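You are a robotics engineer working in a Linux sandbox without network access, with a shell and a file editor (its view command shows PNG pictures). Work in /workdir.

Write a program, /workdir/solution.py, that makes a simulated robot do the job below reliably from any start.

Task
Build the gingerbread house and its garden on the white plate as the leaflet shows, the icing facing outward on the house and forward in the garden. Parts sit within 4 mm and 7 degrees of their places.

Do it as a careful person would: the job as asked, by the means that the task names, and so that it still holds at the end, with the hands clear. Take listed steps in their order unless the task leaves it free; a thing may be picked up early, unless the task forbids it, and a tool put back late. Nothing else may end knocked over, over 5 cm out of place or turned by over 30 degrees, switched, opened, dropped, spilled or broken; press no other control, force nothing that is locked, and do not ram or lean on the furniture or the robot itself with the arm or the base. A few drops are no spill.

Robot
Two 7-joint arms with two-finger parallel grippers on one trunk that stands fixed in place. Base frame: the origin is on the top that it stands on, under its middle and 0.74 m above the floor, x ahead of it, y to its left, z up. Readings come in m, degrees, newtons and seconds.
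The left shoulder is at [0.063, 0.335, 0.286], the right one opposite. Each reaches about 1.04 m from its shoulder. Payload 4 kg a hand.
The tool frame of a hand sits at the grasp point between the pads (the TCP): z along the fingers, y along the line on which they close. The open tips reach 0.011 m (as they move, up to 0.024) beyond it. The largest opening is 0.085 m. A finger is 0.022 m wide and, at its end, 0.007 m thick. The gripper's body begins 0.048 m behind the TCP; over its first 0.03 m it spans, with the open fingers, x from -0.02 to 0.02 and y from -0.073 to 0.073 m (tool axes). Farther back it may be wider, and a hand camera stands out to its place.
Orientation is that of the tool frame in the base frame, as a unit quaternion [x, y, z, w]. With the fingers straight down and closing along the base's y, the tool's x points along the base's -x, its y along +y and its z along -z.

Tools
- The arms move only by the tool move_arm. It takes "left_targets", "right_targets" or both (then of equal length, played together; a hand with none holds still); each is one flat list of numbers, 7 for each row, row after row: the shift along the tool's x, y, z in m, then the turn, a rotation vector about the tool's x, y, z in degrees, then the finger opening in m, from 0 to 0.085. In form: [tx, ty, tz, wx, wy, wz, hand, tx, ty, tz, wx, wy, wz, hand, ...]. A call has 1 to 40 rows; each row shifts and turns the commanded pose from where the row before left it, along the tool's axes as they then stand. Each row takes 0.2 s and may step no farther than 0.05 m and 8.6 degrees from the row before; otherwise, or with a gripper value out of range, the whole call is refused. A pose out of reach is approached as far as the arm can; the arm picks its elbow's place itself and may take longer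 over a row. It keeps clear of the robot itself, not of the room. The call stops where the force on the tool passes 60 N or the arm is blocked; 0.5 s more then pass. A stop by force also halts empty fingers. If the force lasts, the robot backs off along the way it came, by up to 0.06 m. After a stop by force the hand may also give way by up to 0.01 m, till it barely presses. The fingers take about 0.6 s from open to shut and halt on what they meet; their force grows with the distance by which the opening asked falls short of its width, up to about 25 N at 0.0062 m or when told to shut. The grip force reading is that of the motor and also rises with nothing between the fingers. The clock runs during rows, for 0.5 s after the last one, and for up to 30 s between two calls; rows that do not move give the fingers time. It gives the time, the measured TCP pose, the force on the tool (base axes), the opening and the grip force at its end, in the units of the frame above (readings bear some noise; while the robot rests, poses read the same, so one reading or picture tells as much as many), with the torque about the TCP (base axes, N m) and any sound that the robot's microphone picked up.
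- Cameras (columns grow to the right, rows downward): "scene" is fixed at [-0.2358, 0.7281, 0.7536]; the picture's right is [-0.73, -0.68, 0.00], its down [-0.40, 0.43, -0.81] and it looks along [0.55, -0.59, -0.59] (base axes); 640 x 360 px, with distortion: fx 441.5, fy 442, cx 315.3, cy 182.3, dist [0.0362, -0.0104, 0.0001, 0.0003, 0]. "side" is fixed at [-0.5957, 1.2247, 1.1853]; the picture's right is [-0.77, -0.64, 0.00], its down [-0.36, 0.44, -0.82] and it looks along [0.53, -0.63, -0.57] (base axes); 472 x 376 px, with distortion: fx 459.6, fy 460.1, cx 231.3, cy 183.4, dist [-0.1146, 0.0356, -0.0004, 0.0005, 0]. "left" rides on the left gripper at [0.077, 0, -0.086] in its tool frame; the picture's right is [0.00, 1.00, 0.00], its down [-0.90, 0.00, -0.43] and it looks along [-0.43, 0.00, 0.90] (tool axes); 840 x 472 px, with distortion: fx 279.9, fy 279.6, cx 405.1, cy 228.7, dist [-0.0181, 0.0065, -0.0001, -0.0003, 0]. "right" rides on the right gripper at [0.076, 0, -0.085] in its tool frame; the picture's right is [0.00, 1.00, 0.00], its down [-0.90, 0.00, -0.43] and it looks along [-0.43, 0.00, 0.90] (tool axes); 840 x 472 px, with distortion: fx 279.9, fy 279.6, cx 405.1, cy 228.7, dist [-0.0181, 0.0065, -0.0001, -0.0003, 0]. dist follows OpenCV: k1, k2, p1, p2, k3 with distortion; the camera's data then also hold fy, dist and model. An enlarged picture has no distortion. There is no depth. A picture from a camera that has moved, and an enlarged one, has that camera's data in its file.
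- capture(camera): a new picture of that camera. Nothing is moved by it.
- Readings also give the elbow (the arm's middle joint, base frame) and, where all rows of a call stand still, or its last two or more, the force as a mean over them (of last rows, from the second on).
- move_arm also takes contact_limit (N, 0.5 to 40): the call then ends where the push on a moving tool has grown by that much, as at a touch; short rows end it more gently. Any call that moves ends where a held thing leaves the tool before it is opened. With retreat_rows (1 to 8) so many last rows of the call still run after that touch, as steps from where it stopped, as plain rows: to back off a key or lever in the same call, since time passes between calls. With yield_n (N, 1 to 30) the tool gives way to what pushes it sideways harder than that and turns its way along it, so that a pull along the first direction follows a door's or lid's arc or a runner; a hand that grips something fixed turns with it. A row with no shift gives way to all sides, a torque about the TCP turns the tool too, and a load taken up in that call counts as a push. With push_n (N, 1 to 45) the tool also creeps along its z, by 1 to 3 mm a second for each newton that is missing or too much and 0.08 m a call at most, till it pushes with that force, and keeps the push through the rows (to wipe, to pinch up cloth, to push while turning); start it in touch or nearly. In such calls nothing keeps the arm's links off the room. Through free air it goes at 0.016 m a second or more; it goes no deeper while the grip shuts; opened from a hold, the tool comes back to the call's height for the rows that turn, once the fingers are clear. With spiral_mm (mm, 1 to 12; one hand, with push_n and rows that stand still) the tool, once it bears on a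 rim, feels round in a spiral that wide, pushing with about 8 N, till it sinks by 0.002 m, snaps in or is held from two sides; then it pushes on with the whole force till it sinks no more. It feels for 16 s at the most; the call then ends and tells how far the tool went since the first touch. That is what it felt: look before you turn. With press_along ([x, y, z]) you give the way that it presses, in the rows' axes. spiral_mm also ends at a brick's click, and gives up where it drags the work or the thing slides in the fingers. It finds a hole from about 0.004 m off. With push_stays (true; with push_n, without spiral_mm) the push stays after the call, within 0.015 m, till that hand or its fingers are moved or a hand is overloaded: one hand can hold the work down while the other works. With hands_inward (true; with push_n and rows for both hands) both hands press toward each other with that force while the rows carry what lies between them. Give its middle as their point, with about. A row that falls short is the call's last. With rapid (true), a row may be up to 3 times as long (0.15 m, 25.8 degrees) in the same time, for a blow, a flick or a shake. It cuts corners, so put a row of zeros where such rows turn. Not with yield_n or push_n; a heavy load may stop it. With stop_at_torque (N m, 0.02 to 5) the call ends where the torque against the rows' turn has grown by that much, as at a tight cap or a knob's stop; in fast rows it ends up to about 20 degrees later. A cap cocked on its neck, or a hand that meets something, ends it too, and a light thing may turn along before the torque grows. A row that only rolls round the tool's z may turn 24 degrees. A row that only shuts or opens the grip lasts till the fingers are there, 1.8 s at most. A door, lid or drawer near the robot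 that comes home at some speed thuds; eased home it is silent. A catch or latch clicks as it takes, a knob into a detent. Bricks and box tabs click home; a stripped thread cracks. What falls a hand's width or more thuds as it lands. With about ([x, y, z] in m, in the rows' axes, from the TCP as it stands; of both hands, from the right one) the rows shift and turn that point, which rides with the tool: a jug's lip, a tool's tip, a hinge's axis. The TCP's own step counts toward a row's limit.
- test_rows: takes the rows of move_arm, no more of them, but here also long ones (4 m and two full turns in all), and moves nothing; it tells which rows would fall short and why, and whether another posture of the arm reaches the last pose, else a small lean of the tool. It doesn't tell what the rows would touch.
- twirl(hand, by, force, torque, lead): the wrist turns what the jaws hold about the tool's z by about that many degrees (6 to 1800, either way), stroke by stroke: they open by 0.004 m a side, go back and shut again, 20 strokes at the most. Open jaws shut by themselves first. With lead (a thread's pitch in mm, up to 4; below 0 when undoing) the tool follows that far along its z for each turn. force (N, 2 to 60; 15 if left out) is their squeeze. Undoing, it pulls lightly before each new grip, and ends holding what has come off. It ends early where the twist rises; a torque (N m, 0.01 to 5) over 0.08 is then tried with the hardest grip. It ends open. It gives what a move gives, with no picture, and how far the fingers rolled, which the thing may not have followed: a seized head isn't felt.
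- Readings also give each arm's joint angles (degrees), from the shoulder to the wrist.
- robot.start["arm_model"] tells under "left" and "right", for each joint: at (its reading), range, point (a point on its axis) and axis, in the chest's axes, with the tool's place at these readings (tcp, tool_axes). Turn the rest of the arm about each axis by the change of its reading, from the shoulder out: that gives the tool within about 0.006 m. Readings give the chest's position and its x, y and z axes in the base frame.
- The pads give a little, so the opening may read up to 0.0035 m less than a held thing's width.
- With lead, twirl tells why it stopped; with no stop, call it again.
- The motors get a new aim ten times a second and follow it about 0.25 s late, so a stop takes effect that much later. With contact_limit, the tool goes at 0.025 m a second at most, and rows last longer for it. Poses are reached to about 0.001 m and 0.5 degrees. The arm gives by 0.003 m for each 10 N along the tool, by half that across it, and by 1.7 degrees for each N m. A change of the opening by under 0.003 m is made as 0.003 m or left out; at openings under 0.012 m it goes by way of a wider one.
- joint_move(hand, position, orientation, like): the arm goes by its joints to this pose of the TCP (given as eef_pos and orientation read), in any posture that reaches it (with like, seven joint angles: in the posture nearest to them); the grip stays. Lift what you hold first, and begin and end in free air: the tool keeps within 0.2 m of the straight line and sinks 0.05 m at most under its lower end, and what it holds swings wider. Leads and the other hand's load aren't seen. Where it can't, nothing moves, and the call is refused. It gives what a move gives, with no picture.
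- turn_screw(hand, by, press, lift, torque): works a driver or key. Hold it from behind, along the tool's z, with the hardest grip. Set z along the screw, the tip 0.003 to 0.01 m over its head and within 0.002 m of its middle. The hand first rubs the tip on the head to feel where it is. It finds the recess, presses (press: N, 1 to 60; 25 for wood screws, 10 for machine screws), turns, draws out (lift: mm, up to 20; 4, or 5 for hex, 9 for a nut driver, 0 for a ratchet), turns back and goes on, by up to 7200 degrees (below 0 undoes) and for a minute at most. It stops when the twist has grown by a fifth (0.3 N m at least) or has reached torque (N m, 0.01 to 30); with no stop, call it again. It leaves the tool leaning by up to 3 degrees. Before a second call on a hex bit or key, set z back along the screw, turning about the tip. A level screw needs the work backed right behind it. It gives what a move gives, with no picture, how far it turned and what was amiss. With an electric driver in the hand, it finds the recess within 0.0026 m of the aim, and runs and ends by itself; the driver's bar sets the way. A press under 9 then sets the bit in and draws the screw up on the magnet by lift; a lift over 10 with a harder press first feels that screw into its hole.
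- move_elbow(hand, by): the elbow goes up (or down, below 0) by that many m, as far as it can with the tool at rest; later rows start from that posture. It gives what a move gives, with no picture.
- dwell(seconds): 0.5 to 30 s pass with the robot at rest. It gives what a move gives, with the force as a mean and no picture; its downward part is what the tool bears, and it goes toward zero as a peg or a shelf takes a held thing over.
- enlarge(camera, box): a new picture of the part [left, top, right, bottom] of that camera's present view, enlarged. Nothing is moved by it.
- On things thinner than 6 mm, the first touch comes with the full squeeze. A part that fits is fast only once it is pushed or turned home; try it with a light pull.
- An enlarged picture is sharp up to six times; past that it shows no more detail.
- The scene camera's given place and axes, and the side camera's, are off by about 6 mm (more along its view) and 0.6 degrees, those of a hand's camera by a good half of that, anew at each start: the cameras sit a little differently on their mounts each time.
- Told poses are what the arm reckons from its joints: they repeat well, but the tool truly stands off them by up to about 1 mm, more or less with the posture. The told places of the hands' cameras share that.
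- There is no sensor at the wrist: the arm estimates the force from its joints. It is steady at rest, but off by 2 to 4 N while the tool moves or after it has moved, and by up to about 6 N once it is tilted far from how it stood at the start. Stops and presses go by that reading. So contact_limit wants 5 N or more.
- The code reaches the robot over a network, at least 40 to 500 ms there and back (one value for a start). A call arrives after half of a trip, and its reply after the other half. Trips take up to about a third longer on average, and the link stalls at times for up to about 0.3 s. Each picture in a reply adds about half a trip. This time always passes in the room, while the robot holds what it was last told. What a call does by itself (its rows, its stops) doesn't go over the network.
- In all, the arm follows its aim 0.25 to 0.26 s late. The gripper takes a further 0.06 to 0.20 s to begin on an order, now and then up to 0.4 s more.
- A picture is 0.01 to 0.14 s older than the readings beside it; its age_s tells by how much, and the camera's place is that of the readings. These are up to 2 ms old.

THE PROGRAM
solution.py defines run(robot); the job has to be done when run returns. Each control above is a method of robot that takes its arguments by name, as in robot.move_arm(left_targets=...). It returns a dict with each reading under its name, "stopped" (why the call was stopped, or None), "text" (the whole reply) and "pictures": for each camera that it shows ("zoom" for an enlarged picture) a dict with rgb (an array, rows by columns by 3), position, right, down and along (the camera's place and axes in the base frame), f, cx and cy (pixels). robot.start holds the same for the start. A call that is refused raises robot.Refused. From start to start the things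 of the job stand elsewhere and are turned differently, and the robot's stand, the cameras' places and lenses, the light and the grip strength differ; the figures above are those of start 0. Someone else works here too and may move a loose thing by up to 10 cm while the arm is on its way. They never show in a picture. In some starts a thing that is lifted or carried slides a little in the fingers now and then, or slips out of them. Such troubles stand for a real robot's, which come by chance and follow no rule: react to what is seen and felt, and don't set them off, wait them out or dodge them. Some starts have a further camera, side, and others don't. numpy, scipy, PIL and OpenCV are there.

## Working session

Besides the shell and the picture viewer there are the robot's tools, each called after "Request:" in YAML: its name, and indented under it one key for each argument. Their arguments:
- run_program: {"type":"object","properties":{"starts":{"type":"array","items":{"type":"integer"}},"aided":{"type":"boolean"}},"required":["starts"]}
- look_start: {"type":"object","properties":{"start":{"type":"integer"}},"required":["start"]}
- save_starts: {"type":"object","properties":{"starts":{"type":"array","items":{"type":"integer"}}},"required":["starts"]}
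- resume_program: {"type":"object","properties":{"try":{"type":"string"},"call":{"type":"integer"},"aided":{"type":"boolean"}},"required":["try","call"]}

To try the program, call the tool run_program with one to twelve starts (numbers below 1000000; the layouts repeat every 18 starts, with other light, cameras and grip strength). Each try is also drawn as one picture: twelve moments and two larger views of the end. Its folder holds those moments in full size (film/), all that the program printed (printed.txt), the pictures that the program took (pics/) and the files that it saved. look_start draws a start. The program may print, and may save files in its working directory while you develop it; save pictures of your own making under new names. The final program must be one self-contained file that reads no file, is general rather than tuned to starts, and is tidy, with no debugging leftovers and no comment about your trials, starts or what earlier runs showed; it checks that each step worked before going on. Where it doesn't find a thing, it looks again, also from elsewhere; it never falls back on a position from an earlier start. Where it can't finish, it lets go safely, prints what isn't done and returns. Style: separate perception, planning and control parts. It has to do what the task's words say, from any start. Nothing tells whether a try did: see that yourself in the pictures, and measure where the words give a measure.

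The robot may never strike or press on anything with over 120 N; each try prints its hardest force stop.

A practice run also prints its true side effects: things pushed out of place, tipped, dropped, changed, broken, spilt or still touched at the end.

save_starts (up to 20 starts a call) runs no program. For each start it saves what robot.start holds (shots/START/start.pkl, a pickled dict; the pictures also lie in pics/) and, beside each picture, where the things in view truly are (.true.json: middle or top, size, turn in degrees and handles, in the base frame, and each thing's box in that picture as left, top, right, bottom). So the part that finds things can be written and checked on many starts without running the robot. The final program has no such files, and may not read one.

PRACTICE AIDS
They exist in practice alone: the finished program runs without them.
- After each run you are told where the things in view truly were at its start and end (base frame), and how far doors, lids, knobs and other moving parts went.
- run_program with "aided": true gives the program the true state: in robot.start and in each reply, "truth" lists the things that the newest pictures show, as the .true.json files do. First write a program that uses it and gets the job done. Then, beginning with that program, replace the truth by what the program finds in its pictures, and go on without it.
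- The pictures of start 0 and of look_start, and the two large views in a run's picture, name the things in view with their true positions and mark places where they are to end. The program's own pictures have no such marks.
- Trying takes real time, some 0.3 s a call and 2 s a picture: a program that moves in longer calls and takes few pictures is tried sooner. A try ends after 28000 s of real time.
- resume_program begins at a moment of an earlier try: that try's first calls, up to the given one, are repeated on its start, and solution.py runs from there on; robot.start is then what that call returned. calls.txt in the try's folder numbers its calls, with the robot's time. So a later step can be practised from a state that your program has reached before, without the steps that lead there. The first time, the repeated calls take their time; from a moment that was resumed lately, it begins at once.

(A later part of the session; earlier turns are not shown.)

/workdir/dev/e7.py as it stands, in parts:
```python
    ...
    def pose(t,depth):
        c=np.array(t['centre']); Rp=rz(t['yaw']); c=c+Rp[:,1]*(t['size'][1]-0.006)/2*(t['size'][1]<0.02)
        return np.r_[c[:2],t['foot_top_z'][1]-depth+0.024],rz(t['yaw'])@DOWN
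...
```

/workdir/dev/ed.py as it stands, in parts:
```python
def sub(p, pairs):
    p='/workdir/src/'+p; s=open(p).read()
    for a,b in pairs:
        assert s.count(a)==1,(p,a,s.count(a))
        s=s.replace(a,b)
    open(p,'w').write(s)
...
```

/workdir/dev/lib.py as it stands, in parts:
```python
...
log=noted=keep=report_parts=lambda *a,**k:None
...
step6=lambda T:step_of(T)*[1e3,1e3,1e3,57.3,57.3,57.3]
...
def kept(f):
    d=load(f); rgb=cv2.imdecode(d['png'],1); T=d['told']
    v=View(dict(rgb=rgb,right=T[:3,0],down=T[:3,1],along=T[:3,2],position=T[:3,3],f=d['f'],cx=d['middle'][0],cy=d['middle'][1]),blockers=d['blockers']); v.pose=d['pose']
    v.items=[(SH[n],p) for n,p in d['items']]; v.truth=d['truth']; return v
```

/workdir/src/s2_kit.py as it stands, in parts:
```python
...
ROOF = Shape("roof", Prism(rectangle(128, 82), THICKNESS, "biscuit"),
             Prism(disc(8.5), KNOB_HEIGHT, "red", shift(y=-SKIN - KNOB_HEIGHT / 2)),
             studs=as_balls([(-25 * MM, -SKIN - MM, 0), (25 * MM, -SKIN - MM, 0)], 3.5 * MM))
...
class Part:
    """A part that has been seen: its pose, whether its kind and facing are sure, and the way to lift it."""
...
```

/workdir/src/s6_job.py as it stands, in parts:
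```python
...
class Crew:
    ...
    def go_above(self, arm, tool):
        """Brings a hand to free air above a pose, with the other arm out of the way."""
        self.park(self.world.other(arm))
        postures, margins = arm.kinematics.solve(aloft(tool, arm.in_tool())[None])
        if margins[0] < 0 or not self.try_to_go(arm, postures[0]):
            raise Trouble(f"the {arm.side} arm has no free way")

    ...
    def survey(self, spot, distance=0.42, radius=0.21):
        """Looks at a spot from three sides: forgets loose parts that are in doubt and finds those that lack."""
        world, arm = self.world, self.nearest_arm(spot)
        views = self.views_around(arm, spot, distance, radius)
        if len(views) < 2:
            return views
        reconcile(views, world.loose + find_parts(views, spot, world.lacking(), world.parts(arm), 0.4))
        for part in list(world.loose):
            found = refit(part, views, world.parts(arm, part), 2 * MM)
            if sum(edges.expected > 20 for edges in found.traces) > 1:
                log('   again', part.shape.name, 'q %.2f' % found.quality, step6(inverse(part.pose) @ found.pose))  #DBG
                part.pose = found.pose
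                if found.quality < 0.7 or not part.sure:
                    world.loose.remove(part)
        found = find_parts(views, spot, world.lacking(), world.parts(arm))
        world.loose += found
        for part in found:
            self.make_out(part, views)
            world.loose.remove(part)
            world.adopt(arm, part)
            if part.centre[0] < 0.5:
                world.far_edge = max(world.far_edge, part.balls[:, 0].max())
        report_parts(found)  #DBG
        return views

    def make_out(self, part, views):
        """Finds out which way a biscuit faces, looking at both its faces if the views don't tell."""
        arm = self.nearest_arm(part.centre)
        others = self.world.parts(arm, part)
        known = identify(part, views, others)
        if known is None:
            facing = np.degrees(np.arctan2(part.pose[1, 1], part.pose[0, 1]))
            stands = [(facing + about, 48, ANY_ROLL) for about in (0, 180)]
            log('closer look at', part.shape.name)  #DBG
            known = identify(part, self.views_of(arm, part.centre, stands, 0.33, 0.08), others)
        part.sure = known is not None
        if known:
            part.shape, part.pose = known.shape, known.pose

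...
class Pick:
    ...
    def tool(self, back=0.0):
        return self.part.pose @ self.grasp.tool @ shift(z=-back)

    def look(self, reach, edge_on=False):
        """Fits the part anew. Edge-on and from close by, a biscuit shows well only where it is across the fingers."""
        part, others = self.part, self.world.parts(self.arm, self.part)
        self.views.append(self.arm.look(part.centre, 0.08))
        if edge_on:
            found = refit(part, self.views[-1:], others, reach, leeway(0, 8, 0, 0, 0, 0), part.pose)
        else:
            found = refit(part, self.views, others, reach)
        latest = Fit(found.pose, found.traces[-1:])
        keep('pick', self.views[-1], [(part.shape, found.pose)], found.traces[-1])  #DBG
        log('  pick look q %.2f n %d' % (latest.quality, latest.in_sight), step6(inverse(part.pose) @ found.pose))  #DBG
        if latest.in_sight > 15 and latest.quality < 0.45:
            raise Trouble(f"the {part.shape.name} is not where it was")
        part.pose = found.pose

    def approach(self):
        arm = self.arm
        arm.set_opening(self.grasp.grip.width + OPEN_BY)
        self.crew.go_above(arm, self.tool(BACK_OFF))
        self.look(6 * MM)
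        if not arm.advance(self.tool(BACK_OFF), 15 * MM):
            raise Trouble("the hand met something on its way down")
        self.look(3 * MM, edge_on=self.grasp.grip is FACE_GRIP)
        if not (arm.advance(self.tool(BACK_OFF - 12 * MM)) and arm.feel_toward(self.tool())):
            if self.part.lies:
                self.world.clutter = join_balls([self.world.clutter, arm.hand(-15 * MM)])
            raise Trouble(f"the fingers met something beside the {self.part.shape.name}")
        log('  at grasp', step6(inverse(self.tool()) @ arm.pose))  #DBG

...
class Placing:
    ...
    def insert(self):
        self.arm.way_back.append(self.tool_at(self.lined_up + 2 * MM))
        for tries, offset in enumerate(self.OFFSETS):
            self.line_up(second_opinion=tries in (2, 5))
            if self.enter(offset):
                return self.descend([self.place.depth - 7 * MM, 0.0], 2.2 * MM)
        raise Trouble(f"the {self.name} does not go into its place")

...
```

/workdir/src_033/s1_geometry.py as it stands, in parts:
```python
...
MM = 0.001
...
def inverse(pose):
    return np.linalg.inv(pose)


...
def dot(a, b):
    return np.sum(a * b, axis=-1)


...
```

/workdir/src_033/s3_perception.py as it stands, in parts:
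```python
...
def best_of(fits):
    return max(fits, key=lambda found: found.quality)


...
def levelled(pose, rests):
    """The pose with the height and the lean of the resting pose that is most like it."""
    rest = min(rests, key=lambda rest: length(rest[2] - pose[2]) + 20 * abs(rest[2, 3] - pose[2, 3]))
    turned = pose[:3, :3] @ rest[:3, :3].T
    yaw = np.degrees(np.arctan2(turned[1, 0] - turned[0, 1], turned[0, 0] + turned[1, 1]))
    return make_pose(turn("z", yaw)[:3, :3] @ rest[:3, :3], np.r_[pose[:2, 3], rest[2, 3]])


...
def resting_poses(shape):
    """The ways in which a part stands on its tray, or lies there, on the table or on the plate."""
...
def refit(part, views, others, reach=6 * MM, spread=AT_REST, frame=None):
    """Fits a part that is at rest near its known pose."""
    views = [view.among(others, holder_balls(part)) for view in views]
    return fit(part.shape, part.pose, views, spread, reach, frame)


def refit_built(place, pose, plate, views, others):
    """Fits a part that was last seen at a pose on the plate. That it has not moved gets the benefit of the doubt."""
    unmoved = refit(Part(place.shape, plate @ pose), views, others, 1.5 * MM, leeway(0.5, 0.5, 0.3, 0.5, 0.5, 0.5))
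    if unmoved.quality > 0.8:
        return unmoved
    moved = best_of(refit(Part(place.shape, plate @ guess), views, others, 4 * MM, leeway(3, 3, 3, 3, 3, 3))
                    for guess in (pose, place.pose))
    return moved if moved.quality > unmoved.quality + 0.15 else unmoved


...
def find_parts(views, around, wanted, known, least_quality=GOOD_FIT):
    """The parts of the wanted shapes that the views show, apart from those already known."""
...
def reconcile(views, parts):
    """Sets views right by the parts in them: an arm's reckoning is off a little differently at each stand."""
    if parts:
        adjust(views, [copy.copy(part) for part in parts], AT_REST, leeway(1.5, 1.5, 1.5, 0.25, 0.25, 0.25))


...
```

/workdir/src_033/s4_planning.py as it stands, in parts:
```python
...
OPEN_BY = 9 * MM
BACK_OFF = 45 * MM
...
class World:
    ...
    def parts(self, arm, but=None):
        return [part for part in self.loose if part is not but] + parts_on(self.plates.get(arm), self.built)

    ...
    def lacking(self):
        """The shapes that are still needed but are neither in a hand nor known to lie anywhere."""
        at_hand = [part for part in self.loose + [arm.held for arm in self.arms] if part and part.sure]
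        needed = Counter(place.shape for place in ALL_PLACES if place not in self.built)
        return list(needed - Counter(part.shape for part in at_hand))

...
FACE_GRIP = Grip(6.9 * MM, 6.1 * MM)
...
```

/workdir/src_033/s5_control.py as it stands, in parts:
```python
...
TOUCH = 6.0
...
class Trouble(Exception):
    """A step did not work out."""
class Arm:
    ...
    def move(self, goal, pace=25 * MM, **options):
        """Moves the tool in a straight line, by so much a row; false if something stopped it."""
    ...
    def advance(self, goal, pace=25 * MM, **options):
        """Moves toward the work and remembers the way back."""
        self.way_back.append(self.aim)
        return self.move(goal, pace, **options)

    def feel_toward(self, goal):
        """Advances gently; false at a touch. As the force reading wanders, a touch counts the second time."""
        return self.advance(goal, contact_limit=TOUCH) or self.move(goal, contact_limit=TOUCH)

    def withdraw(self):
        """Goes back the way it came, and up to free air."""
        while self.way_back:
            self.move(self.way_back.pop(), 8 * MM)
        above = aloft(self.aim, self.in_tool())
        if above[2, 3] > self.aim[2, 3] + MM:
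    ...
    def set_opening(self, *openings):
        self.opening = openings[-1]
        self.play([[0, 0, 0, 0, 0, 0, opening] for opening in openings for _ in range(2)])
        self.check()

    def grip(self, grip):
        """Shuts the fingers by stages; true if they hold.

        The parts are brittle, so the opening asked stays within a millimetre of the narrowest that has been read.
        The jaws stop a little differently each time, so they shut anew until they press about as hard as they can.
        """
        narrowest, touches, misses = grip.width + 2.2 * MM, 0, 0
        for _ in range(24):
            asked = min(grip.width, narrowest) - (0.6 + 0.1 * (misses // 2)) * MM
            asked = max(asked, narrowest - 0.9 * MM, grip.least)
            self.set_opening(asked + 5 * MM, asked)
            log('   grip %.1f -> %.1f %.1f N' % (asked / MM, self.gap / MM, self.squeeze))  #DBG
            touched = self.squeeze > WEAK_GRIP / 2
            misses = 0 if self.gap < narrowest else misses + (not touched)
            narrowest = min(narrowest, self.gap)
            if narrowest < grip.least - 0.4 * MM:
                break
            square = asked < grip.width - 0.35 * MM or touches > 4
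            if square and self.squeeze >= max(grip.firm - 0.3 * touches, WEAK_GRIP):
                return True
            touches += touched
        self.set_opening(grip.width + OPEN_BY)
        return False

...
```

```bash
cd /workdir && cp -r src src_034 && cd dev && python3 - <<'EOF'
from ed import *
sub('s6_job.py',[("""        reconcile(views, world.loose + find_parts(views, spot, world.lacking(), world.parts(arm), 0.4))
        for part in list(world.loose):
            found = refit(part, views, world.parts(arm, part), 2 * MM)
            if sum(edges.expected > 20 for edges in found.traces) > 1:
                log('   again', part.shape.name, 'q %.2f' % found.quality, step6(inverse(part.pose) @ found.pose))  #DBG
                part.pose = found.pose
                if found.quality < 0.7 or not part.sure:
                    world.loose.remove(part)
        found""","""        self.confirm_loose(arm, views, 4 * MM, 0.35)
        reconcile(views, world.loose + find_parts(views, spot, world.lacking(), world.parts(arm), 0.4))
        self.confirm_loose(arm, views, 2 * MM, 0.7)
        found"""),
("""    def make_out(self, part, views):""","""    def confirm_loose(self, arm, views, reach, least_quality):
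        \"\"\"Fits anew the loose parts that should be in sight, and forgets those that are not seen well enough.\"\"\"
        for part in list(self.world.loose):
            found = refit(part, views, self.world.parts(arm, part), reach)
            if sum(edges.expected > 20 for edges in found.traces) > 1:
                log('   again', part.shape.name, 'q %.2f' % found.quality, step6(inverse(part.pose) @ found.pose))  #DBG
                part.pose = found.pose
                if found.quality < least_quality or not part.sure:
                    self.world.loose.remove(part)

    def make_out(self, part, views):"""),
("""        else:
            found = refit(part, self.views, others, reach)
""","""        elif part.shape is ROOF:
            found = refit_roof(part.pose, self.views, others, reach)
        else:
            found = refit(part, self.views, others, reach)
""")])
sub('s3_perception.py',[("""def refit_built(""","""def refit_roof(pose, views, others, reach):
    \"\"\"Fits a roof, also on the floors above its own: fingers that come down too far would break it.\"\"\"
    raised = [levelled(pose, [rest]) for rest in resting_poses(ROOF) if rest[2, 3] > pose[2, 3] + 2 * MM]
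    return best_of(refit(Part(ROOF, guess), views, others, reach) for guess in [pose, *raised])


def refit_built(""")])
sub('s5_control.py',[("""        \"\"\"Advances gently; false at a touch. As the force reading wanders, a touch counts the second time.\"\"\"
        return self.advance(goal, contact_limit=TOUCH) or self.move(goal, contact_limit=TOUCH)
""","""        \"\"\"Advances gently; false at a touch.

        As the force reading wanders, a stop counts only if it comes again or the tool then stays short of its goal.
        \"\"\"
        if self.advance(goal, contact_limit=TOUCH):
            return True
        return self.move(goal, contact_limit=TOUCH) and dot((goal - self.pose)[:3, 3], goal[:3, 2]) < 1.5 * MM
"""),
("""            if narrowest < grip.least - 0.4 * MM:
                break
""","""            if not grip.least - 0.4 * MM <= self.gap < asked + 4 * MM:
                break
""")])
EOF
cd /workdir && python3 dev/build.py && cat > dev/t_roof3.py <<'EOF'
import sys; sys.path.insert(0,'/workdir/dev')
from lib import *
import glob
d='/workdir/runs/034_start123/'
K=lambda n: kept(glob.glob(d+'k%03d_*.pkl'%n)[0])
for grp in ([89],[98],[98,99],[80]):
    vs=[K(n) for n in grp]; f=refit_roof(vs[-1].items[0][1],vs,[],6*MM); print(grp,f.quality,f.pose[:3,3]/MM)
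EOF
python3 dev/t_roof3.py; grep -h " grip " runs/03[34]_*/log.txt | sed 's/.*grip \(.*\) -> \(.*\) \(.*\) N/\1 \2 \3/' | awk '$1>24.5 || ($1>21.9 && $1<22.2) || ($1>18.2&&$1<18.4) || ($1>8.1&&$1<8.3)' | sort -k2 -n | tail -3; grep -n "def grip" -A26 src/s5_control.py
```

```text
2174 lines
[89] 1.0 [353.68 175.48   8.36]
[98] 0.990909090909091 [353.77 175.4    8.4 ]
[98, 99] 0.9879227053140096 [353.86 175.37   8.27]
[80] 0.990909090909091 [412.1  146.98   8.3 ]
18.3 35.2 20.1
18.3 35.2 20.2
18.3 35.2 20.4
164:    def grip(self, grip):
165-        """Shuts the fingers by stages; true if they hold.
166-
167-        The parts are brittle, so the opening asked stays within a millimetre of the narrowest that has been read.
168-        The jaws stop a little differently each time, so they shut anew until they press about as hard as they can.
169-        """
170-        narrowest, touches, misses = grip.width + 2.2 * MM, 0, 0
171-        for _ in range(24):
172-            asked = min(grip.width, narrowest) - (0.6 + 0.1 * (misses // 2)) * MM
173-            asked = max(asked, narrowest - 0.9 * MM, grip.least)
174-            self.set_opening(asked + 5 * MM, asked)
175-            log('   grip %.1f -> %.1f %.1f N' % (asked / MM, self.gap / MM, self.squeeze))  #DBG
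176-            touched = self.squeeze > WEAK_GRIP / 2
177-            misses = 0 if self.gap < narrowest else misses + (not touched)
178-            narrowest = min(narrowest, self.gap)
179-            if not grip.least - 0.4 * MM <= self.gap < asked + 4 * MM:
180-                break
181-            square = asked < grip.width - 0.35 * MM or touches > 4
182-            if square and self.squeeze >= max(grip.firm - 0.3 * touches, WEAK_GRIP):
183-                return True
184-            touches += touched
185-        self.set_opening(grip.width + OPEN_BY)
186-        return False
187-
188-    def release(self):
189-        self.held = None
190-        self.set_opening(self.gap + OPEN_BY)
```

```bash
cd /workdir/dev && python3 - <<'EOF'
from ed import *
sub('s5_control.py',[("""        self.set_opening(grip.width + OPEN_BY)
        return False
""","""        self.set_opening(max(self.gap, grip.width) + OPEN_BY)
        return False
""")])
sub('s6_job.py',[("""        arm = self.arm
        arm.set_opening(self.grasp.grip.width + OPEN_BY)
        self.crew.go_above(arm, self.tool(BACK_OFF))
        self.look(6 * MM)
        if not arm.advance(self.tool(BACK_OFF), 15 * MM):
            raise Trouble("the hand met something on its way down")
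        self.look(3 * MM, edge_on=self.grasp.grip is FACE_GRIP)
        if not (arm.advance(self.tool(BACK_OFF - 12 * MM)) and arm.feel_toward(self.tool())):
""","""        \"\"\"Comes down by stages, looking at each. The fingertips come close to a roof's face, so it gets one more.\"\"\"
        arm, grip = self.arm, self.grasp.grip
        arm.set_opening(grip.width + OPEN_BY)
        self.crew.go_above(arm, self.tool(BACK_OFF))
        self.look(6 * MM)
        for back in [BACK_OFF, 20 * MM] if self.part.shape is ROOF else [BACK_OFF]:
            if not arm.advance(self.tool(back), 15 * MM):
                raise Trouble("the hand met something on its way down")
            self.look(3 * MM, edge_on=grip is FACE_GRIP)
        if not (arm.advance(self.tool(0.75 * back)) and arm.feel_toward(self.tool())):
""")])
EOF
cd /workdir && python3 dev/build.py && python3 -c "import solution"
```

```text
2176 lines
```

Request:
run_program:
  starts: [123,125,119,111,133,134,135,136]

```text
start 123: the program ran to its end; ended at 1488 s after 779 calls; force stops 0; side effects: none; picture: runs/035_start123/film.png
truly, at the start (base frame, m): building plate middle [0.278, -0.076, 0.008], turned 12.0 degrees; door gable middle [0.368, 0.284, 0.063], turned -90.0 degrees; window gable middle [0.443, 0.284, 0.063], turned -90.0 degrees; side wall biscuit middle [0.299, 0.284, 0.037], turned -90.0 degrees; side wall biscuit middle [0.234, 0.284, 0.037], turned -90.0 degrees; biscuit tree middle [0.428, -0.313, 0.043], turned -88.0 degrees; biscuit tree middle [0.431, -0.398, 0.043], turned -88.0 degrees; gingerbread man middle [0.433, -0.483, 0.04], turned -88.0 degrees; biscuit fence middle [0.249, -0.324, 0.026], turned -88.0 degrees; biscuit fence middle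 [0.334, -0.321, 0.026], turned -88.0 degrees; roof biscuit middle [0.411, 0.149, 0.016], turned -90.0 degrees; roof biscuit middle [0.267, 0.149, 0.016], turned -90.0 degrees; candy stick middle [0.3, -0.498, 0.021], turned -88.0 degrees; red lollipop middle [0.388, -0.429, 0.014], turned 60.0 degrees; yellow lollipop middle [0.263, -0.424, 0.042], turned -88.0 degrees; yellow t-shirt middle [0.589, -0.07, 0.04], its own corners (two of the hem, then the upper outer ends) [[0.508, -0.065, 0.007], [0.584, -0.047, 0.006], [0.605, -0.168, 0.006], [0.528, 0.003, 0.008]], the middle of its top edge [0.681, -0.123, 0.007], 17% lying open
truly, at the end (base frame, m): building plate middle [0.278, -0.076, 0.008], turned 12.0 degrees; door gable middle [0.282, -0.095, 0.063], turned 12.0 degrees; window gable middle [0.263, -0.001, 0.063], turned -168.0 degrees; side wall biscuit middle [0.227, -0.058, 0.037], turned -78.0 degrees; side wall biscuit middle [0.318, -0.039, 0.037], turned 102.0 degrees; biscuit tree middle [0.174, -0.048, 0.043], turned 12.0 degrees; biscuit tree middle [0.362, -0.008, 0.043], turned 12.0 degrees; gingerbread man middle [0.295, -0.153, 0.04], turned 12.0 degrees; biscuit fence middle [0.223, -0.167, 0.026], turned 13.0 degrees; biscuit fence middle [0.366, -0.137, 0.026], turned 12.0 degrees; roof biscuit middle [0.235, -0.056, 0.099], turned 12.0 degrees; roof biscuit middle [0.31, -0.04, 0.099], turned -168.0 degrees; candy stick middle [0.272, -0.049, 0.126], turned 12.0 degrees; red lollipop middle [0.184, -0.117, 0.042], turned 16.0 degrees; yellow lollipop middle [0.378, -0.075, 0.042], turned -91.0 degrees; blue biscuit tray middle [0.337, -0.401, 0.01], turned -88.0 degrees
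The house and its garden are built.

start 125: the program ran to its end; ended at 1406 s after 855 calls; force stops 0; side effects: none; picture: runs/035_start125/film.png
truly, at the start (base frame, m): building plate middle [0.268, 0.017, 0.008], turned -23.0 degrees; door gable middle [0.368, 0.384, 0.063], turned -90.0 degrees; window gable middle [0.443, 0.384, 0.063], turned -90.0 degrees; side wall biscuit middle [0.299, 0.384, 0.037], turned -90.0 degrees; side wall biscuit middle [0.234, 0.384, 0.037], turned -90.0 degrees; biscuit tree middle [0.421, -0.221, 0.043], turned -93.0 degrees; biscuit tree middle [0.417, -0.306, 0.043], turned -93.0 degrees; gingerbread man middle [0.413, -0.391, 0.04], turned -93.0 degrees; biscuit fence middle [0.243, -0.218, 0.026], turned -93.0 degrees; biscuit fence middle [0.328, -0.222, 0.026], turned -93.0 degrees; roof biscuit middle [0.411, 0.249, 0.016], turned -90.0 degrees; roof biscuit middle [0.267, 0.249, 0.016], turned -90.0 degrees; candy stick middle [0.279, -0.395, 0.021], turned -93.0 degrees; red lollipop middle [0.3, -0.329, 0.014], turned -40.0 degrees; yellow lollipop middle [0.248, -0.318, 0.042], turned -93.0 degrees; yellow t-shirt middle [0.589, 0.03, 0.04], its own corners (two of the hem, then the upper outer ends) [[0.508, 0.035, 0.007], [0.584, 0.053, 0.006], [0.605, -0.068, 0.006], [0.528, 0.103, 0.008]], the middle of its top edge [0.681, -0.023, 0.007], 17% lying open
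truly, at the end (base frame, m): building plate middle [0.268, 0.017, 0.008], turned -23.0 degrees; door gable middle [0.26, -0.001, 0.063], turned -23.0 degrees; window gable middle [0.298, 0.086, 0.063], turned 157.0 degrees; side wall biscuit middle [0.322, 0.025, 0.037], turned 67.0 degrees; side wall biscuit middle [0.237, 0.062, 0.037], turned -113.0 degrees; biscuit tree middle [0.2, 0.1, 0.043], turned -23.0 degrees; biscuit tree middle [0.376, 0.023, 0.043], turned -23.0 degrees; gingerbread man middle [0.237, -0.056, 0.04], turned -24.0 degrees; biscuit fence middle [0.304, -0.084, 0.026], turned -23.0 degrees; biscuit fence middle [0.17, -0.025, 0.026], turned -24.0 degrees; roof biscuit middle [0.244, 0.058, 0.099], turned -23.0 degrees; roof biscuit middle [0.315, 0.028, 0.099], turned 157.0 degrees; candy stick middle [0.279, 0.043, 0.126], turned -23.0 degrees; red lollipop middle [0.17, 0.038, 0.042], turned -12.0 degrees; yellow lollipop middle [0.352, -0.042, 0.042], turned -24.0 degrees; leaflet middle [0.59, 0.41, 0.133], turned -90.0 degrees
Setback: the window gable does not go into its place
The house and its garden are built.

start 119: the program ran to its end; ended at 1543 s after 772 calls; force stops 0; side effects: none; picture: runs/035_start119/film.png
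truly, at the start (base frame, m): building plate middle [0.211, -0.05, 0.008], turned 102.0 degrees; door gable middle [0.318, 0.334, 0.063], turned -90.0 degrees; window gable middle [0.393, 0.334, 0.063], turned -90.0 degrees; side wall biscuit middle [0.249, 0.334, 0.037], turned -90.0 degrees; side wall biscuit middle [0.184, 0.334, 0.037], turned -90.0 degrees; biscuit tree middle [0.381, -0.274, 0.043], turned -90.0 degrees; biscuit tree middle [0.38, -0.359, 0.043], turned -90.0 degrees; gingerbread man middle [0.38, -0.444, 0.04], turned -90.0 degrees; biscuit fence middle [0.202, -0.278, 0.026], turned -90.0 degrees; biscuit fence middle [0.287, -0.278, 0.026], turned -90.0 degrees; roof biscuit middle [0.361, 0.199, 0.016], turned -90.0 degrees; roof biscuit middle [0.217, 0.199, 0.016], turned -90.0 degrees; candy stick middle [0.246, -0.453, 0.021], turned -90.0 degrees; red lollipop middle [0.341, -0.355, 0.014], turned 138.0 degrees; yellow lollipop middle [0.211, -0.378, 0.042], turned -90.0 degrees; yellow t-shirt middle [0.539, -0.02, 0.04], its own corners (two of the hem, then the upper outer ends) [[0.458, -0.015, 0.007], [0.534, 0.003, 0.006], [0.555, -0.118, 0.006], [0.478, 0.053, 0.008]], the middle of its top edge [0.631, -0.073, 0.007], 17% lying open
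truly, at the end (base frame, m): building plate middle [0.211, -0.05, 0.008], turned 102.0 degrees; door gable middle [0.23, -0.046, 0.063], turned 102.0 degrees; window gable middle [0.137, -0.066, 0.063], turned -78.0 degrees; side wall biscuit middle [0.173, -0.011, 0.037], turned -168.0 degrees; side wall biscuit middle [0.194, -0.101, 0.037], turned 12.0 degrees; biscuit tree middle [0.184, -0.154, 0.043], turned 102.0 degrees; biscuit tree middle [0.143, 0.033, 0.043], turned 103.0 degrees; gingerbread man middle [0.289, -0.033, 0.04], turned 102.0 degrees; biscuit fence middle [0.303, -0.104, 0.026], turned 102.0 degrees; biscuit fence middle [0.272, 0.038, 0.026], turned 102.0 degrees; roof biscuit middle [0.192, -0.093, 0.099], turned 102.0 degrees; roof biscuit middle [0.175, -0.019, 0.099], turned -78.0 degrees; candy stick middle [0.184, -0.056, 0.126], turned -78.0 degrees; red lollipop middle [0.252, -0.141, 0.042], turned -129.0 degrees; yellow lollipop middle [0.21, 0.047, 0.042], turned -113.0 degrees; leaflet middle [0.54, 0.36, 0.133], turned -90.0 degrees
The house and its garden are built.

start 111: the program ran to its end; ended at 1758 s after 798 calls; force stops 0; side effects: none; picture: runs/035_start111/film.png
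truly, at the start (base frame, m): building plate middle [0.268, 0.021, 0.008], turned 7.0 degrees; door gable middle [0.368, 0.384, 0.063], turned -90.0 degrees; window gable middle [0.443, 0.384, 0.063], turned -90.0 degrees; side wall biscuit middle [0.299, 0.384, 0.037], turned -90.0 degrees; side wall biscuit middle [0.234, 0.384, 0.037], turned -90.0 degrees; biscuit tree middle [0.405, -0.252, 0.043], turned -98.0 degrees; biscuit tree middle [0.393, -0.336, 0.043], turned -98.0 degrees; gingerbread man middle [0.382, -0.421, 0.04], turned -98.0 degrees; biscuit fence middle [0.227, -0.233, 0.026], turned -98.0 degrees; biscuit fence middle [0.312, -0.244, 0.026], turned -98.0 degrees; roof biscuit middle [0.411, 0.249, 0.016], turned -90.0 degrees; roof biscuit middle [0.267, 0.249, 0.016], turned -90.0 degrees; candy stick middle [0.248, -0.412, 0.021], turned -98.0 degrees; red lollipop middle [0.277, -0.369, 0.014], turned -17.0 degrees; yellow lollipop middle [0.224, -0.333, 0.042], turned -98.0 degrees; yellow t-shirt middle [0.589, 0.03, 0.04], its own corners (two of the hem, then the upper outer ends) [[0.508, 0.035, 0.007], [0.584, 0.053, 0.006], [0.605, -0.068, 0.006], [0.528, 0.103, 0.008]], the middle of its top edge [0.681, -0.023, 0.007], 17% lying open
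truly, at the end (base frame, m): building plate middle [0.268, 0.02, 0.008], turned 7.0 degrees; door gable middle [0.271, 0.001, 0.063], turned 7.0 degrees; window gable middle [0.26, 0.096, 0.063], turned -173.0 degrees; side wall biscuit middle [0.311, 0.054, 0.037], turned 97.0 degrees; side wall biscuit middle [0.219, 0.044, 0.037], turned -83.0 degrees; biscuit tree middle [0.168, 0.058, 0.043], turned 7.0 degrees; biscuit tree middle [0.358, 0.08, 0.043], turned 7.0 degrees; gingerbread man middle [0.278, -0.058, 0.04], turned 6.0 degrees; biscuit fence middle [0.205, -0.065, 0.026], turned 7.0 degrees; biscuit fence middle [0.35, -0.049, 0.026], turned 7.0 degrees; roof biscuit middle [0.303, 0.053, 0.099], turned -173.0 degrees; roof biscuit middle [0.227, 0.044, 0.099], turned -173.0 degrees; candy stick middle [0.265, 0.048, 0.126], turned 7.0 degrees; red lollipop middle [0.174, -0.011, 0.042], turned -138.0 degrees; yellow lollipop middle [0.366, 0.013, 0.042], turned -116.0 degrees; leaflet middle [0.601, 0.413, 0.133], turned -91.0 degrees
The house and its garden are built.

start 133: the program ran to its end; ended at 1657 s after 844 calls; force stops 0; side effects: none; picture: runs/035_start133/film.png
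truly, at the start (base frame, m): building plate middle [0.264, -0.049, 0.008], turned -91.0 degrees; door gable middle [0.318, 0.334, 0.063], turned -90.0 degrees; window gable middle [0.393, 0.334, 0.063], turned -90.0 degrees; side wall biscuit middle [0.249, 0.334, 0.037], turned -90.0 degrees; side wall biscuit middle [0.184, 0.334, 0.037], turned -90.0 degrees; biscuit tree middle [0.38, -0.26, 0.043], turned -92.0 degrees; biscuit tree middle [0.377, -0.345, 0.043], turned -92.0 degrees; gingerbread man middle [0.375, -0.43, 0.04], turned -92.0 degrees; biscuit fence middle [0.201, -0.26, 0.026], turned -92.0 degrees; biscuit fence middle [0.286, -0.262, 0.026], turned -92.0 degrees; roof biscuit middle [0.361, 0.199, 0.016], turned -90.0 degrees; roof biscuit middle [0.217, 0.199, 0.016], turned -90.0 degrees; candy stick middle [0.241, -0.436, 0.021], turned -92.0 degrees; red lollipop middle [0.34, -0.295, 0.014], turned 62.0 degrees; yellow lollipop middle [0.208, -0.36, 0.042], turned -92.0 degrees; yellow t-shirt middle [0.539, -0.02, 0.04], its own corners (two of the hem, then the upper outer ends) [[0.458, -0.015, 0.007], [0.534, 0.003, 0.006], [0.555, -0.118, 0.006], [0.478, 0.053, 0.008]], the middle of its top edge [0.631, -0.073, 0.007], 17% lying open
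truly, at the end (base frame, m): building plate middle [0.264, -0.049, 0.008], turned -91.0 degrees; door gable middle [0.244, -0.048, 0.063], turned -91.0 degrees; window gable middle [0.34, -0.05, 0.063], turned 89.0 degrees; side wall biscuit middle [0.291, -0.096, 0.037], turned -1.0 degrees; side wall biscuit middle [0.293, -0.002, 0.037], turned 179.0 degrees; biscuit tree middle [0.315, 0.046, 0.043], turned -91.0 degrees; biscuit tree middle [0.311, -0.146, 0.043], turned -91.0 degrees; gingerbread man middle [0.185, -0.048, 0.04], turned -90.0 degrees; biscuit fence middle [0.187, 0.026, 0.026], turned -91.0 degrees; biscuit fence middle [0.184, -0.119, 0.026], turned -91.0 degrees; roof biscuit middle [0.293, -0.011, 0.099], turned -91.0 degrees; roof biscuit middle [0.292, -0.087, 0.099], turned 89.0 degrees; candy stick middle [0.292, -0.049, 0.126], turned -91.0 degrees; red lollipop middle [0.246, 0.05, 0.042], turned -43.0 degrees; yellow lollipop middle [0.242, -0.149, 0.042], turned 156.0 degrees; leaflet middle [0.54, 0.36, 0.133], turned -90.0 degrees
The house and its garden are built.

start 134: the program ran to its end; ended at 1221 s after 746 calls; force stops 0; side effects: none; picture: runs/035_start134/film.png
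truly, at the start (base frame, m): building plate middle [0.228, -0.002, 0.008], turned 103.0 degrees; door gable middle [0.368, 0.384, 0.063], turned -90.0 degrees; window gable middle [0.443, 0.384, 0.063], turned -90.0 degrees; side wall biscuit middle [0.299, 0.384, 0.037], turned -90.0 degrees; side wall biscuit middle [0.234, 0.384, 0.037], turned -90.0 degrees; biscuit tree middle [0.385, -0.233, 0.043], turned -88.0 degrees; biscuit tree middle [0.388, -0.318, 0.043], turned -88.0 degrees; gingerbread man middle [0.391, -0.403, 0.04], turned -88.0 degrees; biscuit fence middle [0.206, -0.245, 0.026], turned -88.0 degrees; biscuit fence middle [0.291, -0.242, 0.026], turned -88.0 degrees; roof biscuit middle [0.411, 0.249, 0.016], turned -90.0 degrees; roof biscuit middle [0.267, 0.249, 0.016], turned -90.0 degrees; candy stick middle [0.258, -0.418, 0.021], turned -88.0 degrees; red lollipop middle [0.318, -0.336, 0.014], turned 180.0 degrees; yellow lollipop middle [0.22, -0.345, 0.042], turned -88.0 degrees; yellow t-shirt middle [0.589, 0.03, 0.04], its own corners (two of the hem, then the upper outer ends) [[0.508, 0.035, 0.007], [0.584, 0.053, 0.006], [0.605, -0.068, 0.006], [0.528, 0.103, 0.008]], the middle of its top edge [0.681, -0.023, 0.007], 17% lying open
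truly, at the end (base frame, m): building plate middle [0.228, -0.002, 0.008], turned 103.0 degrees; door gable middle [0.248, 0.002, 0.063], turned 103.0 degrees; window gable middle [0.155, -0.02, 0.063], turned -77.0 degrees; side wall biscuit middle [0.19, 0.036, 0.037], turned -167.0 degrees; side wall biscuit middle [0.211, -0.054, 0.037], turned 13.0 degrees; biscuit tree middle [0.203, -0.106, 0.043], turned 103.0 degrees; biscuit tree middle [0.159, 0.08, 0.043], turned 103.0 degrees; gingerbread man middle [0.305, 0.016, 0.04], turned 103.0 degrees; biscuit fence middle [0.287, 0.087, 0.026], turned 103.0 degrees; biscuit fence middle [0.321, -0.055, 0.026], turned 103.0 degrees; roof biscuit middle [0.209, -0.046, 0.099], turned 103.0 degrees; roof biscuit middle [0.193, 0.028, 0.099], turned -77.0 degrees; candy stick middle [0.202, -0.008, 0.126], turned 103.0 degrees; red lollipop middle [0.271, -0.096, 0.042], turned -133.0 degrees; yellow lollipop middle [0.226, 0.099, 0.042], turned -121.0 degrees; leaflet middle [0.59, 0.41, 0.133], turned -90.0 degrees
The house and its garden are built.

start 135: the program ran to its end; ended at 1551 s after 843 calls; force stops 0; side effects: none; picture: runs/035_start135/film.png
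truly, at the start (base frame, m): building plate middle [0.275, 0.008, 0.008], turned -82.0 degrees; door gable middle [0.368, 0.384, 0.063], turned -90.0 degrees; window gable middle [0.443, 0.384, 0.063], turned -90.0 degrees; side wall biscuit middle [0.299, 0.384, 0.037], turned -90.0 degrees; side wall biscuit middle [0.234, 0.384, 0.037], turned -90.0 degrees; biscuit tree middle [0.403, -0.212, 0.043], turned -91.0 degrees; biscuit tree middle [0.401, -0.297, 0.043], turned -91.0 degrees; gingerbread man middle [0.4, -0.382, 0.04], turned -91.0 degrees; biscuit fence middle [0.224, -0.214, 0.026], turned -91.0 degrees; biscuit fence middle [0.309, -0.215, 0.026], turned -91.0 degrees; roof biscuit middle [0.411, 0.249, 0.016], turned -90.0 degrees; roof biscuit middle [0.267, 0.249, 0.016], turned -90.0 degrees; candy stick middle [0.266, -0.39, 0.021], turned -91.0 degrees; red lollipop middle [0.369, -0.26, 0.014], turned -77.0 degrees; yellow lollipop middle [0.232, -0.314, 0.042], turned -91.0 degrees; yellow t-shirt middle [0.589, 0.03, 0.04], its own corners (two of the hem, then the upper outer ends) [[0.508, 0.035, 0.007], [0.584, 0.053, 0.006], [0.605, -0.068, 0.006], [0.528, 0.103, 0.008]], the middle of its top edge [0.681, -0.023, 0.007], 17% lying open
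truly, at the end (base frame, m): building plate middle [0.275, 0.008, 0.008], turned -82.0 degrees; door gable middle [0.255, 0.005, 0.063], turned -82.0 degrees; window gable middle [0.349, 0.018, 0.063], turned 98.0 degrees; side wall biscuit middle [0.309, -0.034, 0.037], turned 8.0 degrees; side wall biscuit middle [0.295, 0.057, 0.037], turned -172.0 degrees; biscuit tree middle [0.309, 0.11, 0.043], turned -82.0 degrees; biscuit tree middle [0.337, -0.08, 0.043], turned -82.0 degrees; gingerbread man middle [0.196, -0.004, 0.04], turned -82.0 degrees; biscuit fence middle [0.208, -0.075, 0.026], turned -82.0 degrees; biscuit fence middle [0.187, 0.069, 0.026], turned -82.0 degrees; roof biscuit middle [0.297, 0.05, 0.099], turned -82.0 degrees; roof biscuit middle [0.308, -0.026, 0.099], turned -82.0 degrees; candy stick middle [0.303, 0.012, 0.126], turned -82.0 degrees; red lollipop middle [0.241, 0.102, 0.042], turned 55.0 degrees; yellow lollipop middle [0.269, -0.092, 0.042], turned -65.0 degrees; leaflet middle [0.59, 0.41, 0.133], turned -90.0 degrees
Setback: the roof is not where it was
The house and its garden are built.

start 136: the program ran to its end; ended at 1628 s after 795 calls; force stops 0; side effects: none; picture: runs/035_start136/film.png
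truly, at the start (base frame, m): building plate middle [0.23, -0.028, 0.008], turned 91.0 degrees; door gable middle [0.318, 0.334, 0.063], turned -90.0 degrees; window gable middle [0.393, 0.334, 0.063], turned -90.0 degrees; side wall biscuit middle [0.249, 0.334, 0.037], turned -90.0 degrees; side wall biscuit middle [0.184, 0.334, 0.037], turned -90.0 degrees; biscuit tree middle [0.383, -0.281, 0.043], turned -94.0 degrees; biscuit tree middle [0.377, -0.366, 0.043], turned -94.0 degrees; gingerbread man middle [0.372, -0.45, 0.04], turned -94.0 degrees; biscuit fence middle [0.204, -0.274, 0.026], turned -94.0 degrees; biscuit fence middle [0.289, -0.28, 0.026], turned -94.0 degrees; roof biscuit middle [0.361, 0.199, 0.016], turned -90.0 degrees; roof biscuit middle [0.217, 0.199, 0.016], turned -90.0 degrees; candy stick middle [0.238, -0.452, 0.021], turned -94.0 degrees; red lollipop middle [0.253, -0.3, 0.014], turned -148.0 degrees; yellow lollipop middle [0.208, -0.375, 0.042], turned -94.0 degrees; yellow t-shirt middle [0.539, -0.02, 0.04], its own corners (two of the hem, then the upper outer ends) [[0.458, -0.015, 0.007], [0.534, 0.003, 0.006], [0.555, -0.118, 0.006], [0.478, 0.053, 0.008]], the middle of its top edge [0.631, -0.073, 0.007], 17% lying open
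truly, at the end (base frame, m): building plate middle [0.23, -0.028, 0.008], turned 91.0 degrees; door gable middle [0.249, -0.028, 0.063], turned 91.0 degrees; window gable middle [0.154, -0.03, 0.063], turned -89.0 degrees; side wall biscuit middle [0.201, 0.018, 0.037], turned -179.0 degrees; side wall biscuit middle [0.202, -0.075, 0.037], turned 1.0 degrees; biscuit tree middle [0.183, -0.125, 0.043], turned 91.0 degrees; biscuit tree middle [0.18, 0.067, 0.043], turned 91.0 degrees; gingerbread man middle [0.309, -0.027, 0.04], turned 91.0 degrees; biscuit fence middle [0.309, -0.099, 0.026], turned 91.0 degrees; biscuit fence middle [0.307, 0.046, 0.026], turned 91.0 degrees; roof biscuit middle [0.202, -0.067, 0.099], turned 91.0 degrees; roof biscuit middle [0.2, 0.009, 0.099], turned -89.0 degrees; candy stick middle [0.202, -0.029, 0.126], turned -89.0 degrees; red lollipop middle [0.252, -0.126, 0.042], turned 88.0 degrees; yellow lollipop middle [0.246, 0.068, 0.042], turned -84.0 degrees; leaflet middle [0.547, 0.356, 0.133], turned -90.0 degrees
The house and its garden are built.
```

```bash
cd /workdir && python3 dev/near.py 035 | grep -v REFUSED | cut -c1-170; grep -B9 -A42 "TROUBLE" runs/035_start135/log.txt | grep "roof\|pick look\|at grasp" | cut -c1-150; python3 - <<'EOF'
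import glob,re
qs=[]
for f in sorted(glob.glob('/workdir/runs/035_*/log.txt')):
    name=None
    for l in open(f):
        m=re.search(r'== (.*) by',l)
        if m: name=m.group(1); k=0
        m=re.search(r'pick look q (\S+) n (\d+)',l)
        if m and name=='roof':
            k+=1
            if k==3: qs.append(float(m.group(1)))
print('third look',sorted(qs))
for f in sorted(glob.glob('/workdir/runs/035_*/log.txt')):
    for l in open(f):
        m=re.search(r'again (.*) q (\S+)',l)
        if m and float(m.group(2))<0.55: print(f.split('/')[-2],l.strip()[:100])
EOF
```

```text
035_start125 window gable [ 269 c149] TROUBLE the window gable does not go into its place
035_start133 side wall [ 388 c161] TEXT right hand out of reach, approached as far as the arm can: row 10 (row 10: the arm would meet the other arm; short by 0.01 m and 0
035_start135 roof [ 603 c316]   pick look q 0.02 n 193 [-0.01  0.06  0.01  0.   -0.    0.  ]
035_start135 roof [ 603 c316] TROUBLE the roof is not where it was
window gable             entry tries {1: 1, 2: 5, 3: 1, 10: 1} grip cycles med 4 max 7
side wall                entry tries {1: 12, 2: 4} grip cycles med 5 max 6
door gable               entry tries {1: 5, 2: 1, 3: 1, 4: 1} grip cycles med 6 max 8
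roof                     entry tries {0: 1, 1: 15, 3: 1} grip cycles med 5 max 11
candy stick              entry tries {1: 8} grip cycles med 4 max 6
tree                     entry tries {1: 12, 2: 4} grip cycles med 4 max 9
yellow lollipop          entry tries {1: 8} grip cycles med 8 max 11
red lollipop             entry tries {0: 3, 1: 8} grip cycles med 8 max 15
fence                    entry tries {1: 12, 2: 4} grip cycles med 5 max 10
gingerbread man          entry tries {1: 7, 2: 1} grip cycles med 7 max 10
red lollipop (stick)     entry tries {0: 4} grip cycles med 3 max 4
[ 593 c309] == roof by right cost 4.1
[ 600 c314]   pick look q 0.98 n 220 [ 1.08  0.06 -0.27  0.   -0.12  0.  ]
[ 603 c316]   pick look q 0.02 n 193 [-0.01  0.06  0.01  0.   -0.    0.  ]
[ 603 c316] TROUBLE the roof is not where it was
[ 667 c344]    again roof q 0.10 [-0.64 -0.    0.42  0.    1.29  0.  ]
[ 667 c344]    found roof [335.41 236.33  14.17] 179.68 q 1.00 True
[ 667 c344] == roof by right cost 4.1
[ 690 c349]   pick look q 0.99 n 220 [1.19 0.08 0.9  0.   0.06 0.  ]
[ 693 c351]   pick look q 0.71 n 193 [0.06 0.14 0.02 0.   0.07 0.  ]
[ 695 c353]   pick look q 0.95 n 172 [-0.04  0.22 -0.01  0.   -0.04  0.  ]
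[ 699 c355]   at grasp [ 0.01 -0.39 -0.09  0.34  0.06  0.27]
third look [0.95, 0.95, 0.96, 0.96, 0.96, 0.96, 0.97, 0.97, 0.97, 0.98, 0.98, 0.98, 0.98, 0.98, 0.99, 1.0]
035_start111 [1184 c544]    again red lollipop q 0.42 [ 0.42  2.6   2.49  8.31  0.   -1.24]
035_start111 [1184 c544]    again red lollipop q 0.41 [-0.06  0.36 -0.46  0.15  0.   -0.02]
035_start123 [1015 c539]    again red lollipop q 0.44 [  0.03  -0.73   0.36 -14.38   0.     2.15]
035_start123 [1015 c539]    again red lollipop q 0.44 [-0.02 -0.57  0.08  0.09  0.   -0.01]
035_start125 [1055 c655]    again red lollipop q 0.37 [-0.    3.76  0.04 -3.44  0.    0.51]
035_start125 [1055 c655]    again red lollipop q 0.37 [-0.01 -0.18 -0.06 -1.37  0.    0.21]
035_start133 [1168 c601]    again fence q 0.48 [ 0.69  1.71  0.01 -0.    0.   -0.18]
035_start133 [1168 c601]    again red lollipop q 0.32 [  0.25   0.08   1.74 -13.04   0.     1.95]
035_start135 [ 667 c344]    again roof q 0.10 [-0.64 -0.    0.42  0.    1.29  0.  ]
035_start136 [1024 c522]    again red lollipop q 0.35 [ 0.16  1.36  1.03  0.88 -0.   -0.13]
```

```bash
cd /workdir && awk '/== window gable/{c++} /== side wall/{exit} c>=1' runs/035_start125/log.txt | grep "part q\|  h 9.9\|  h 7.9\|TROUBLE\|watcher" | sed 's/\[(.*)\] //; s/ F \[.*//' | cut -c13-150; grep -B8 -A12 "TEXT" runs/035_start133/log.txt | grep -v "> k\|plate q" | cut -c1-260
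```

```text
 watcher True [ 0.   -0.2   0.16]
  part q 0.92 [-2.41  0.46 -0.06 -0.02 -0.03 -0.12] from seat [ -1.42   0.22 152.49  -0.12   0.04   0.04]
  part q 0.92 [ 0.48 -0.34  0.86 -0.05  0.21 -0.21] from seat [ 0.1  -0.54 28.39 -0.14  0.14 -0.03]
  part q 0.87 [-0.01  0.39  0.22  0.02 -0.    0.1 ] from seat [-0.42 -0.36 14.18 -0.14  0.12  0.04]
   h 9.9 lag 1.2 push 2.3 [-0.51  1.02  1.19  0.44  0.13 -0.1 ]
  part q 0.79 [-2.29 -1.1  -1.32 -0.59  1.4  -0.19] from seat [-2.57 -0.09  9.84 -0.16  1.53 -0.27]
  part q 0.84 [-0.4   0.37  0.93  0.18  0.18  0.1 ] from seat [-0.37  0.98 16.17  0.26  0.1  -0.04]
   h 9.9 lag 1.7 push 6.1 [-0.31  1.12  1.67  0.26  0.1  -0.04]
  part q 0.82 [ 0.32 -0.04  0.02 -0.06 -0.21 -0.17] from seat [-0.16  0.96 11.38  0.21 -0.08 -0.22]
 watcher True [ 0.   -0.2   0.16]
  part q 0.87 [-0.14 -0.21  0.4  -0.09  0.26  0.18] from seat [-0.26 -0.11 15.04 -0.38  0.28 -0.08]
   h 9.9 lag 0.7 push 2.7 [ 0.05 -1.07  0.74 -0.38  0.28 -0.08]
  part q 0.85 [-1.98  0.47 -0.76  0.31  1.1  -0.06] from seat [-2.02 -0.71  9.86 -0.08  1.38 -0.14]
   part q 0.89 [ 0.35 -0.66  0.57 -0.33 -0.04  0.1 ] from seat [ 0.67 -0.06 15.   -0.32 -0.12 -0.01]
    h 9.9 lag 1.3 push 5.0 [ 0.5   0.8   1.31  0.17 -0.25  0.  ]
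   part q 0.83 [-0.88  0.48  0.68  0.23  0.33 -0.15] from seat [-0.33  1.16 11.9   0.41  0.06 -0.14]
   part q 0.88 [-0.12  0.16 -0.45  0.14 -0.02  0.08] from seat [-0.34 -0.3  13.94  0.07  0.18 -0.07]
    h 9.9 lag 1.2 push 2.9 [-0.59  0.21  1.24  0.03  0.29  0.4 ]
   part q 0.84 [ 1.21  0.41 -0.24  0.2  -0.75 -0.13] from seat [ 0.57  0.4  10.91  0.21 -0.48  0.26]
  watcher True [ 0.15 -0.25  0.15]
   part q 0.90 [-0.53  0.5   1.13  0.28  0.46  0.16] from seat [-0.8   0.18 15.46  0.14  0.49  0.42]
    h 9.9 lag 0.4 push 1.5 [ 0.36  0.21  0.35 -0.16 -0.28  0.05]
    h 7.9 lag 0.7 push 3.0 [ 0.57 -0.03  0.65 -0.16 -0.28  0.05]
   part q 0.90 [ 6.   -0.21  0.33 -0.18 -3.89 -0.06] from seat [ 6.64 -0.32  9.07 -0.34 -4.17 -0.03]
   part q 0.89 [-0.33  0.55 -0.4   0.13  0.26  0.02] from seat [ 0.27  0.5  14.01  0.42  0.43  0.03]
    h 9.9 lag 0.9 push 3.2 [0.12 0.35 0.89 0.25 0.16 0.03]
   part q 0.93 [-1.69 -0.54  0.39 -0.09  0.84 -0.14] from seat [-1.66 -0.23 11.05  0.15  0.99 -0.1 ]
   part q 0.92 [-0.17  0.31 -0.46  0.09  0.51  0.14] from seat [-0.17  0.29 13.89 -0.04  0.52  0.03]
    h 9.9 lag 1.5 push 2.6 [-0.53 -0.7   1.48 -0.31  0.11 -0.08]
   part q 0.95 [-0.66 -0.17 -0.57 -0.1   0.38 -0.25] from seat [-1.08 -0.93 10.86 -0.39  0.5  -0.32]
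   part q 0.92 [ 0.59  0.4   0.26  0.23 -0.04  0.24] from seat [-0.35 -0.19 15.44 -0.07  0.02  0.35]
    h 9.9 lag 0.8 push 2.8 [-0.19  0.6   0.84  0.02  0.15 -0.1 ]
   part q 0.94 [-1.87 -0.18  0.38  0.05  0.51 -0.02] from seat [-1.72  0.54 11.15  0.07  0.66 -0.13]
TROUBLE the window gable does not go into its place
  watcher True [-0.07 -0.12  0.22]
   part q 0.89 [-0.74  0.32  0.5   0.14 -0.26  0.2 ] from seat [ -0.48  -0.54 152.83   0.12  -0.07   0.22]
   part q 0.90 [ 0.05 -0.17 -0.69 -0.16  0.57 -0.15] from seat [ 0.15 -0.24 26.46 -0.06  0.47 -0.41]
   part q 0.89 [ 0.09  0.13 -0.11 -0.02  0.04 -0.06] from seat [-0.01 -0.21 13.67 -0.23  0.01 -0.01]
    h 9.9 lag 0.4 push -0.2 [-0.01 -0.56  0.37 -0.34 -0.01 -0.14]
    h 7.9 lag 0.2 push -0.2 [-0.33 -0.23  0.17 -0.23  0.01 -0.01]
   part q 0.95 [ 0.45 -0.3  -0.24 -0.01 -0.01 -0.03] from seat [ 0.05 -0.27  7.92 -0.25  0.01 -0.05]
   part q 0.93 [-0.11 -0.21 -0.16 -0.15  0.08 -0.01] from seat [ 0.08 -0.1  -0.13 -0.13  0.04 -0.01]
[ 370 c152]   pick look q 0.99 n 147 [ 0.    0.26 -0.   -0.   -0.    0.  ]
[ 374 c154]   at grasp [-0.3  -0.27  0.03 -0.12 -0.24 -0.15]
[ 375 c155]    grip 8.2 -> 7.2 0.3 N
[ 377 c156]    grip 6.3 -> 7.2 1.0 N
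[ 379 c157]    grip 6.3 -> 7.2 1.3 N
[ 381 c158]    grip 6.3 -> 7.2 1.9 N
[ 383 c159]    grip 6.3 -> 7.2 2.4 N
[ 388 c161] TEXT right hand out of reach, approached as far as the arm can: row 10 (row 10: the arm would meet the other arm; short by 0.01 m and 0.0 degrees)
[ 388 c161]   lifted gap 6.8 force 2.3
[ 407 c165]   watcher True [0.05 0.2  0.16]
[ 407 c167]    part q 0.84 [(105, 132), (130, 148)] [ 1.46  0.02  0.01  0.49 -0.06  0.08] from seat [  9.06   1.85 153.07   0.46  -0.31  -0.  ]
[ 415 c171]    part q 0.92 [(113, 129), (96, 97)] [-0.72  0.04  0.75 -0.05  0.26  0.2 ] from seat [ 7.17 -0.35 28.04  0.29  0.16  0.07]
```

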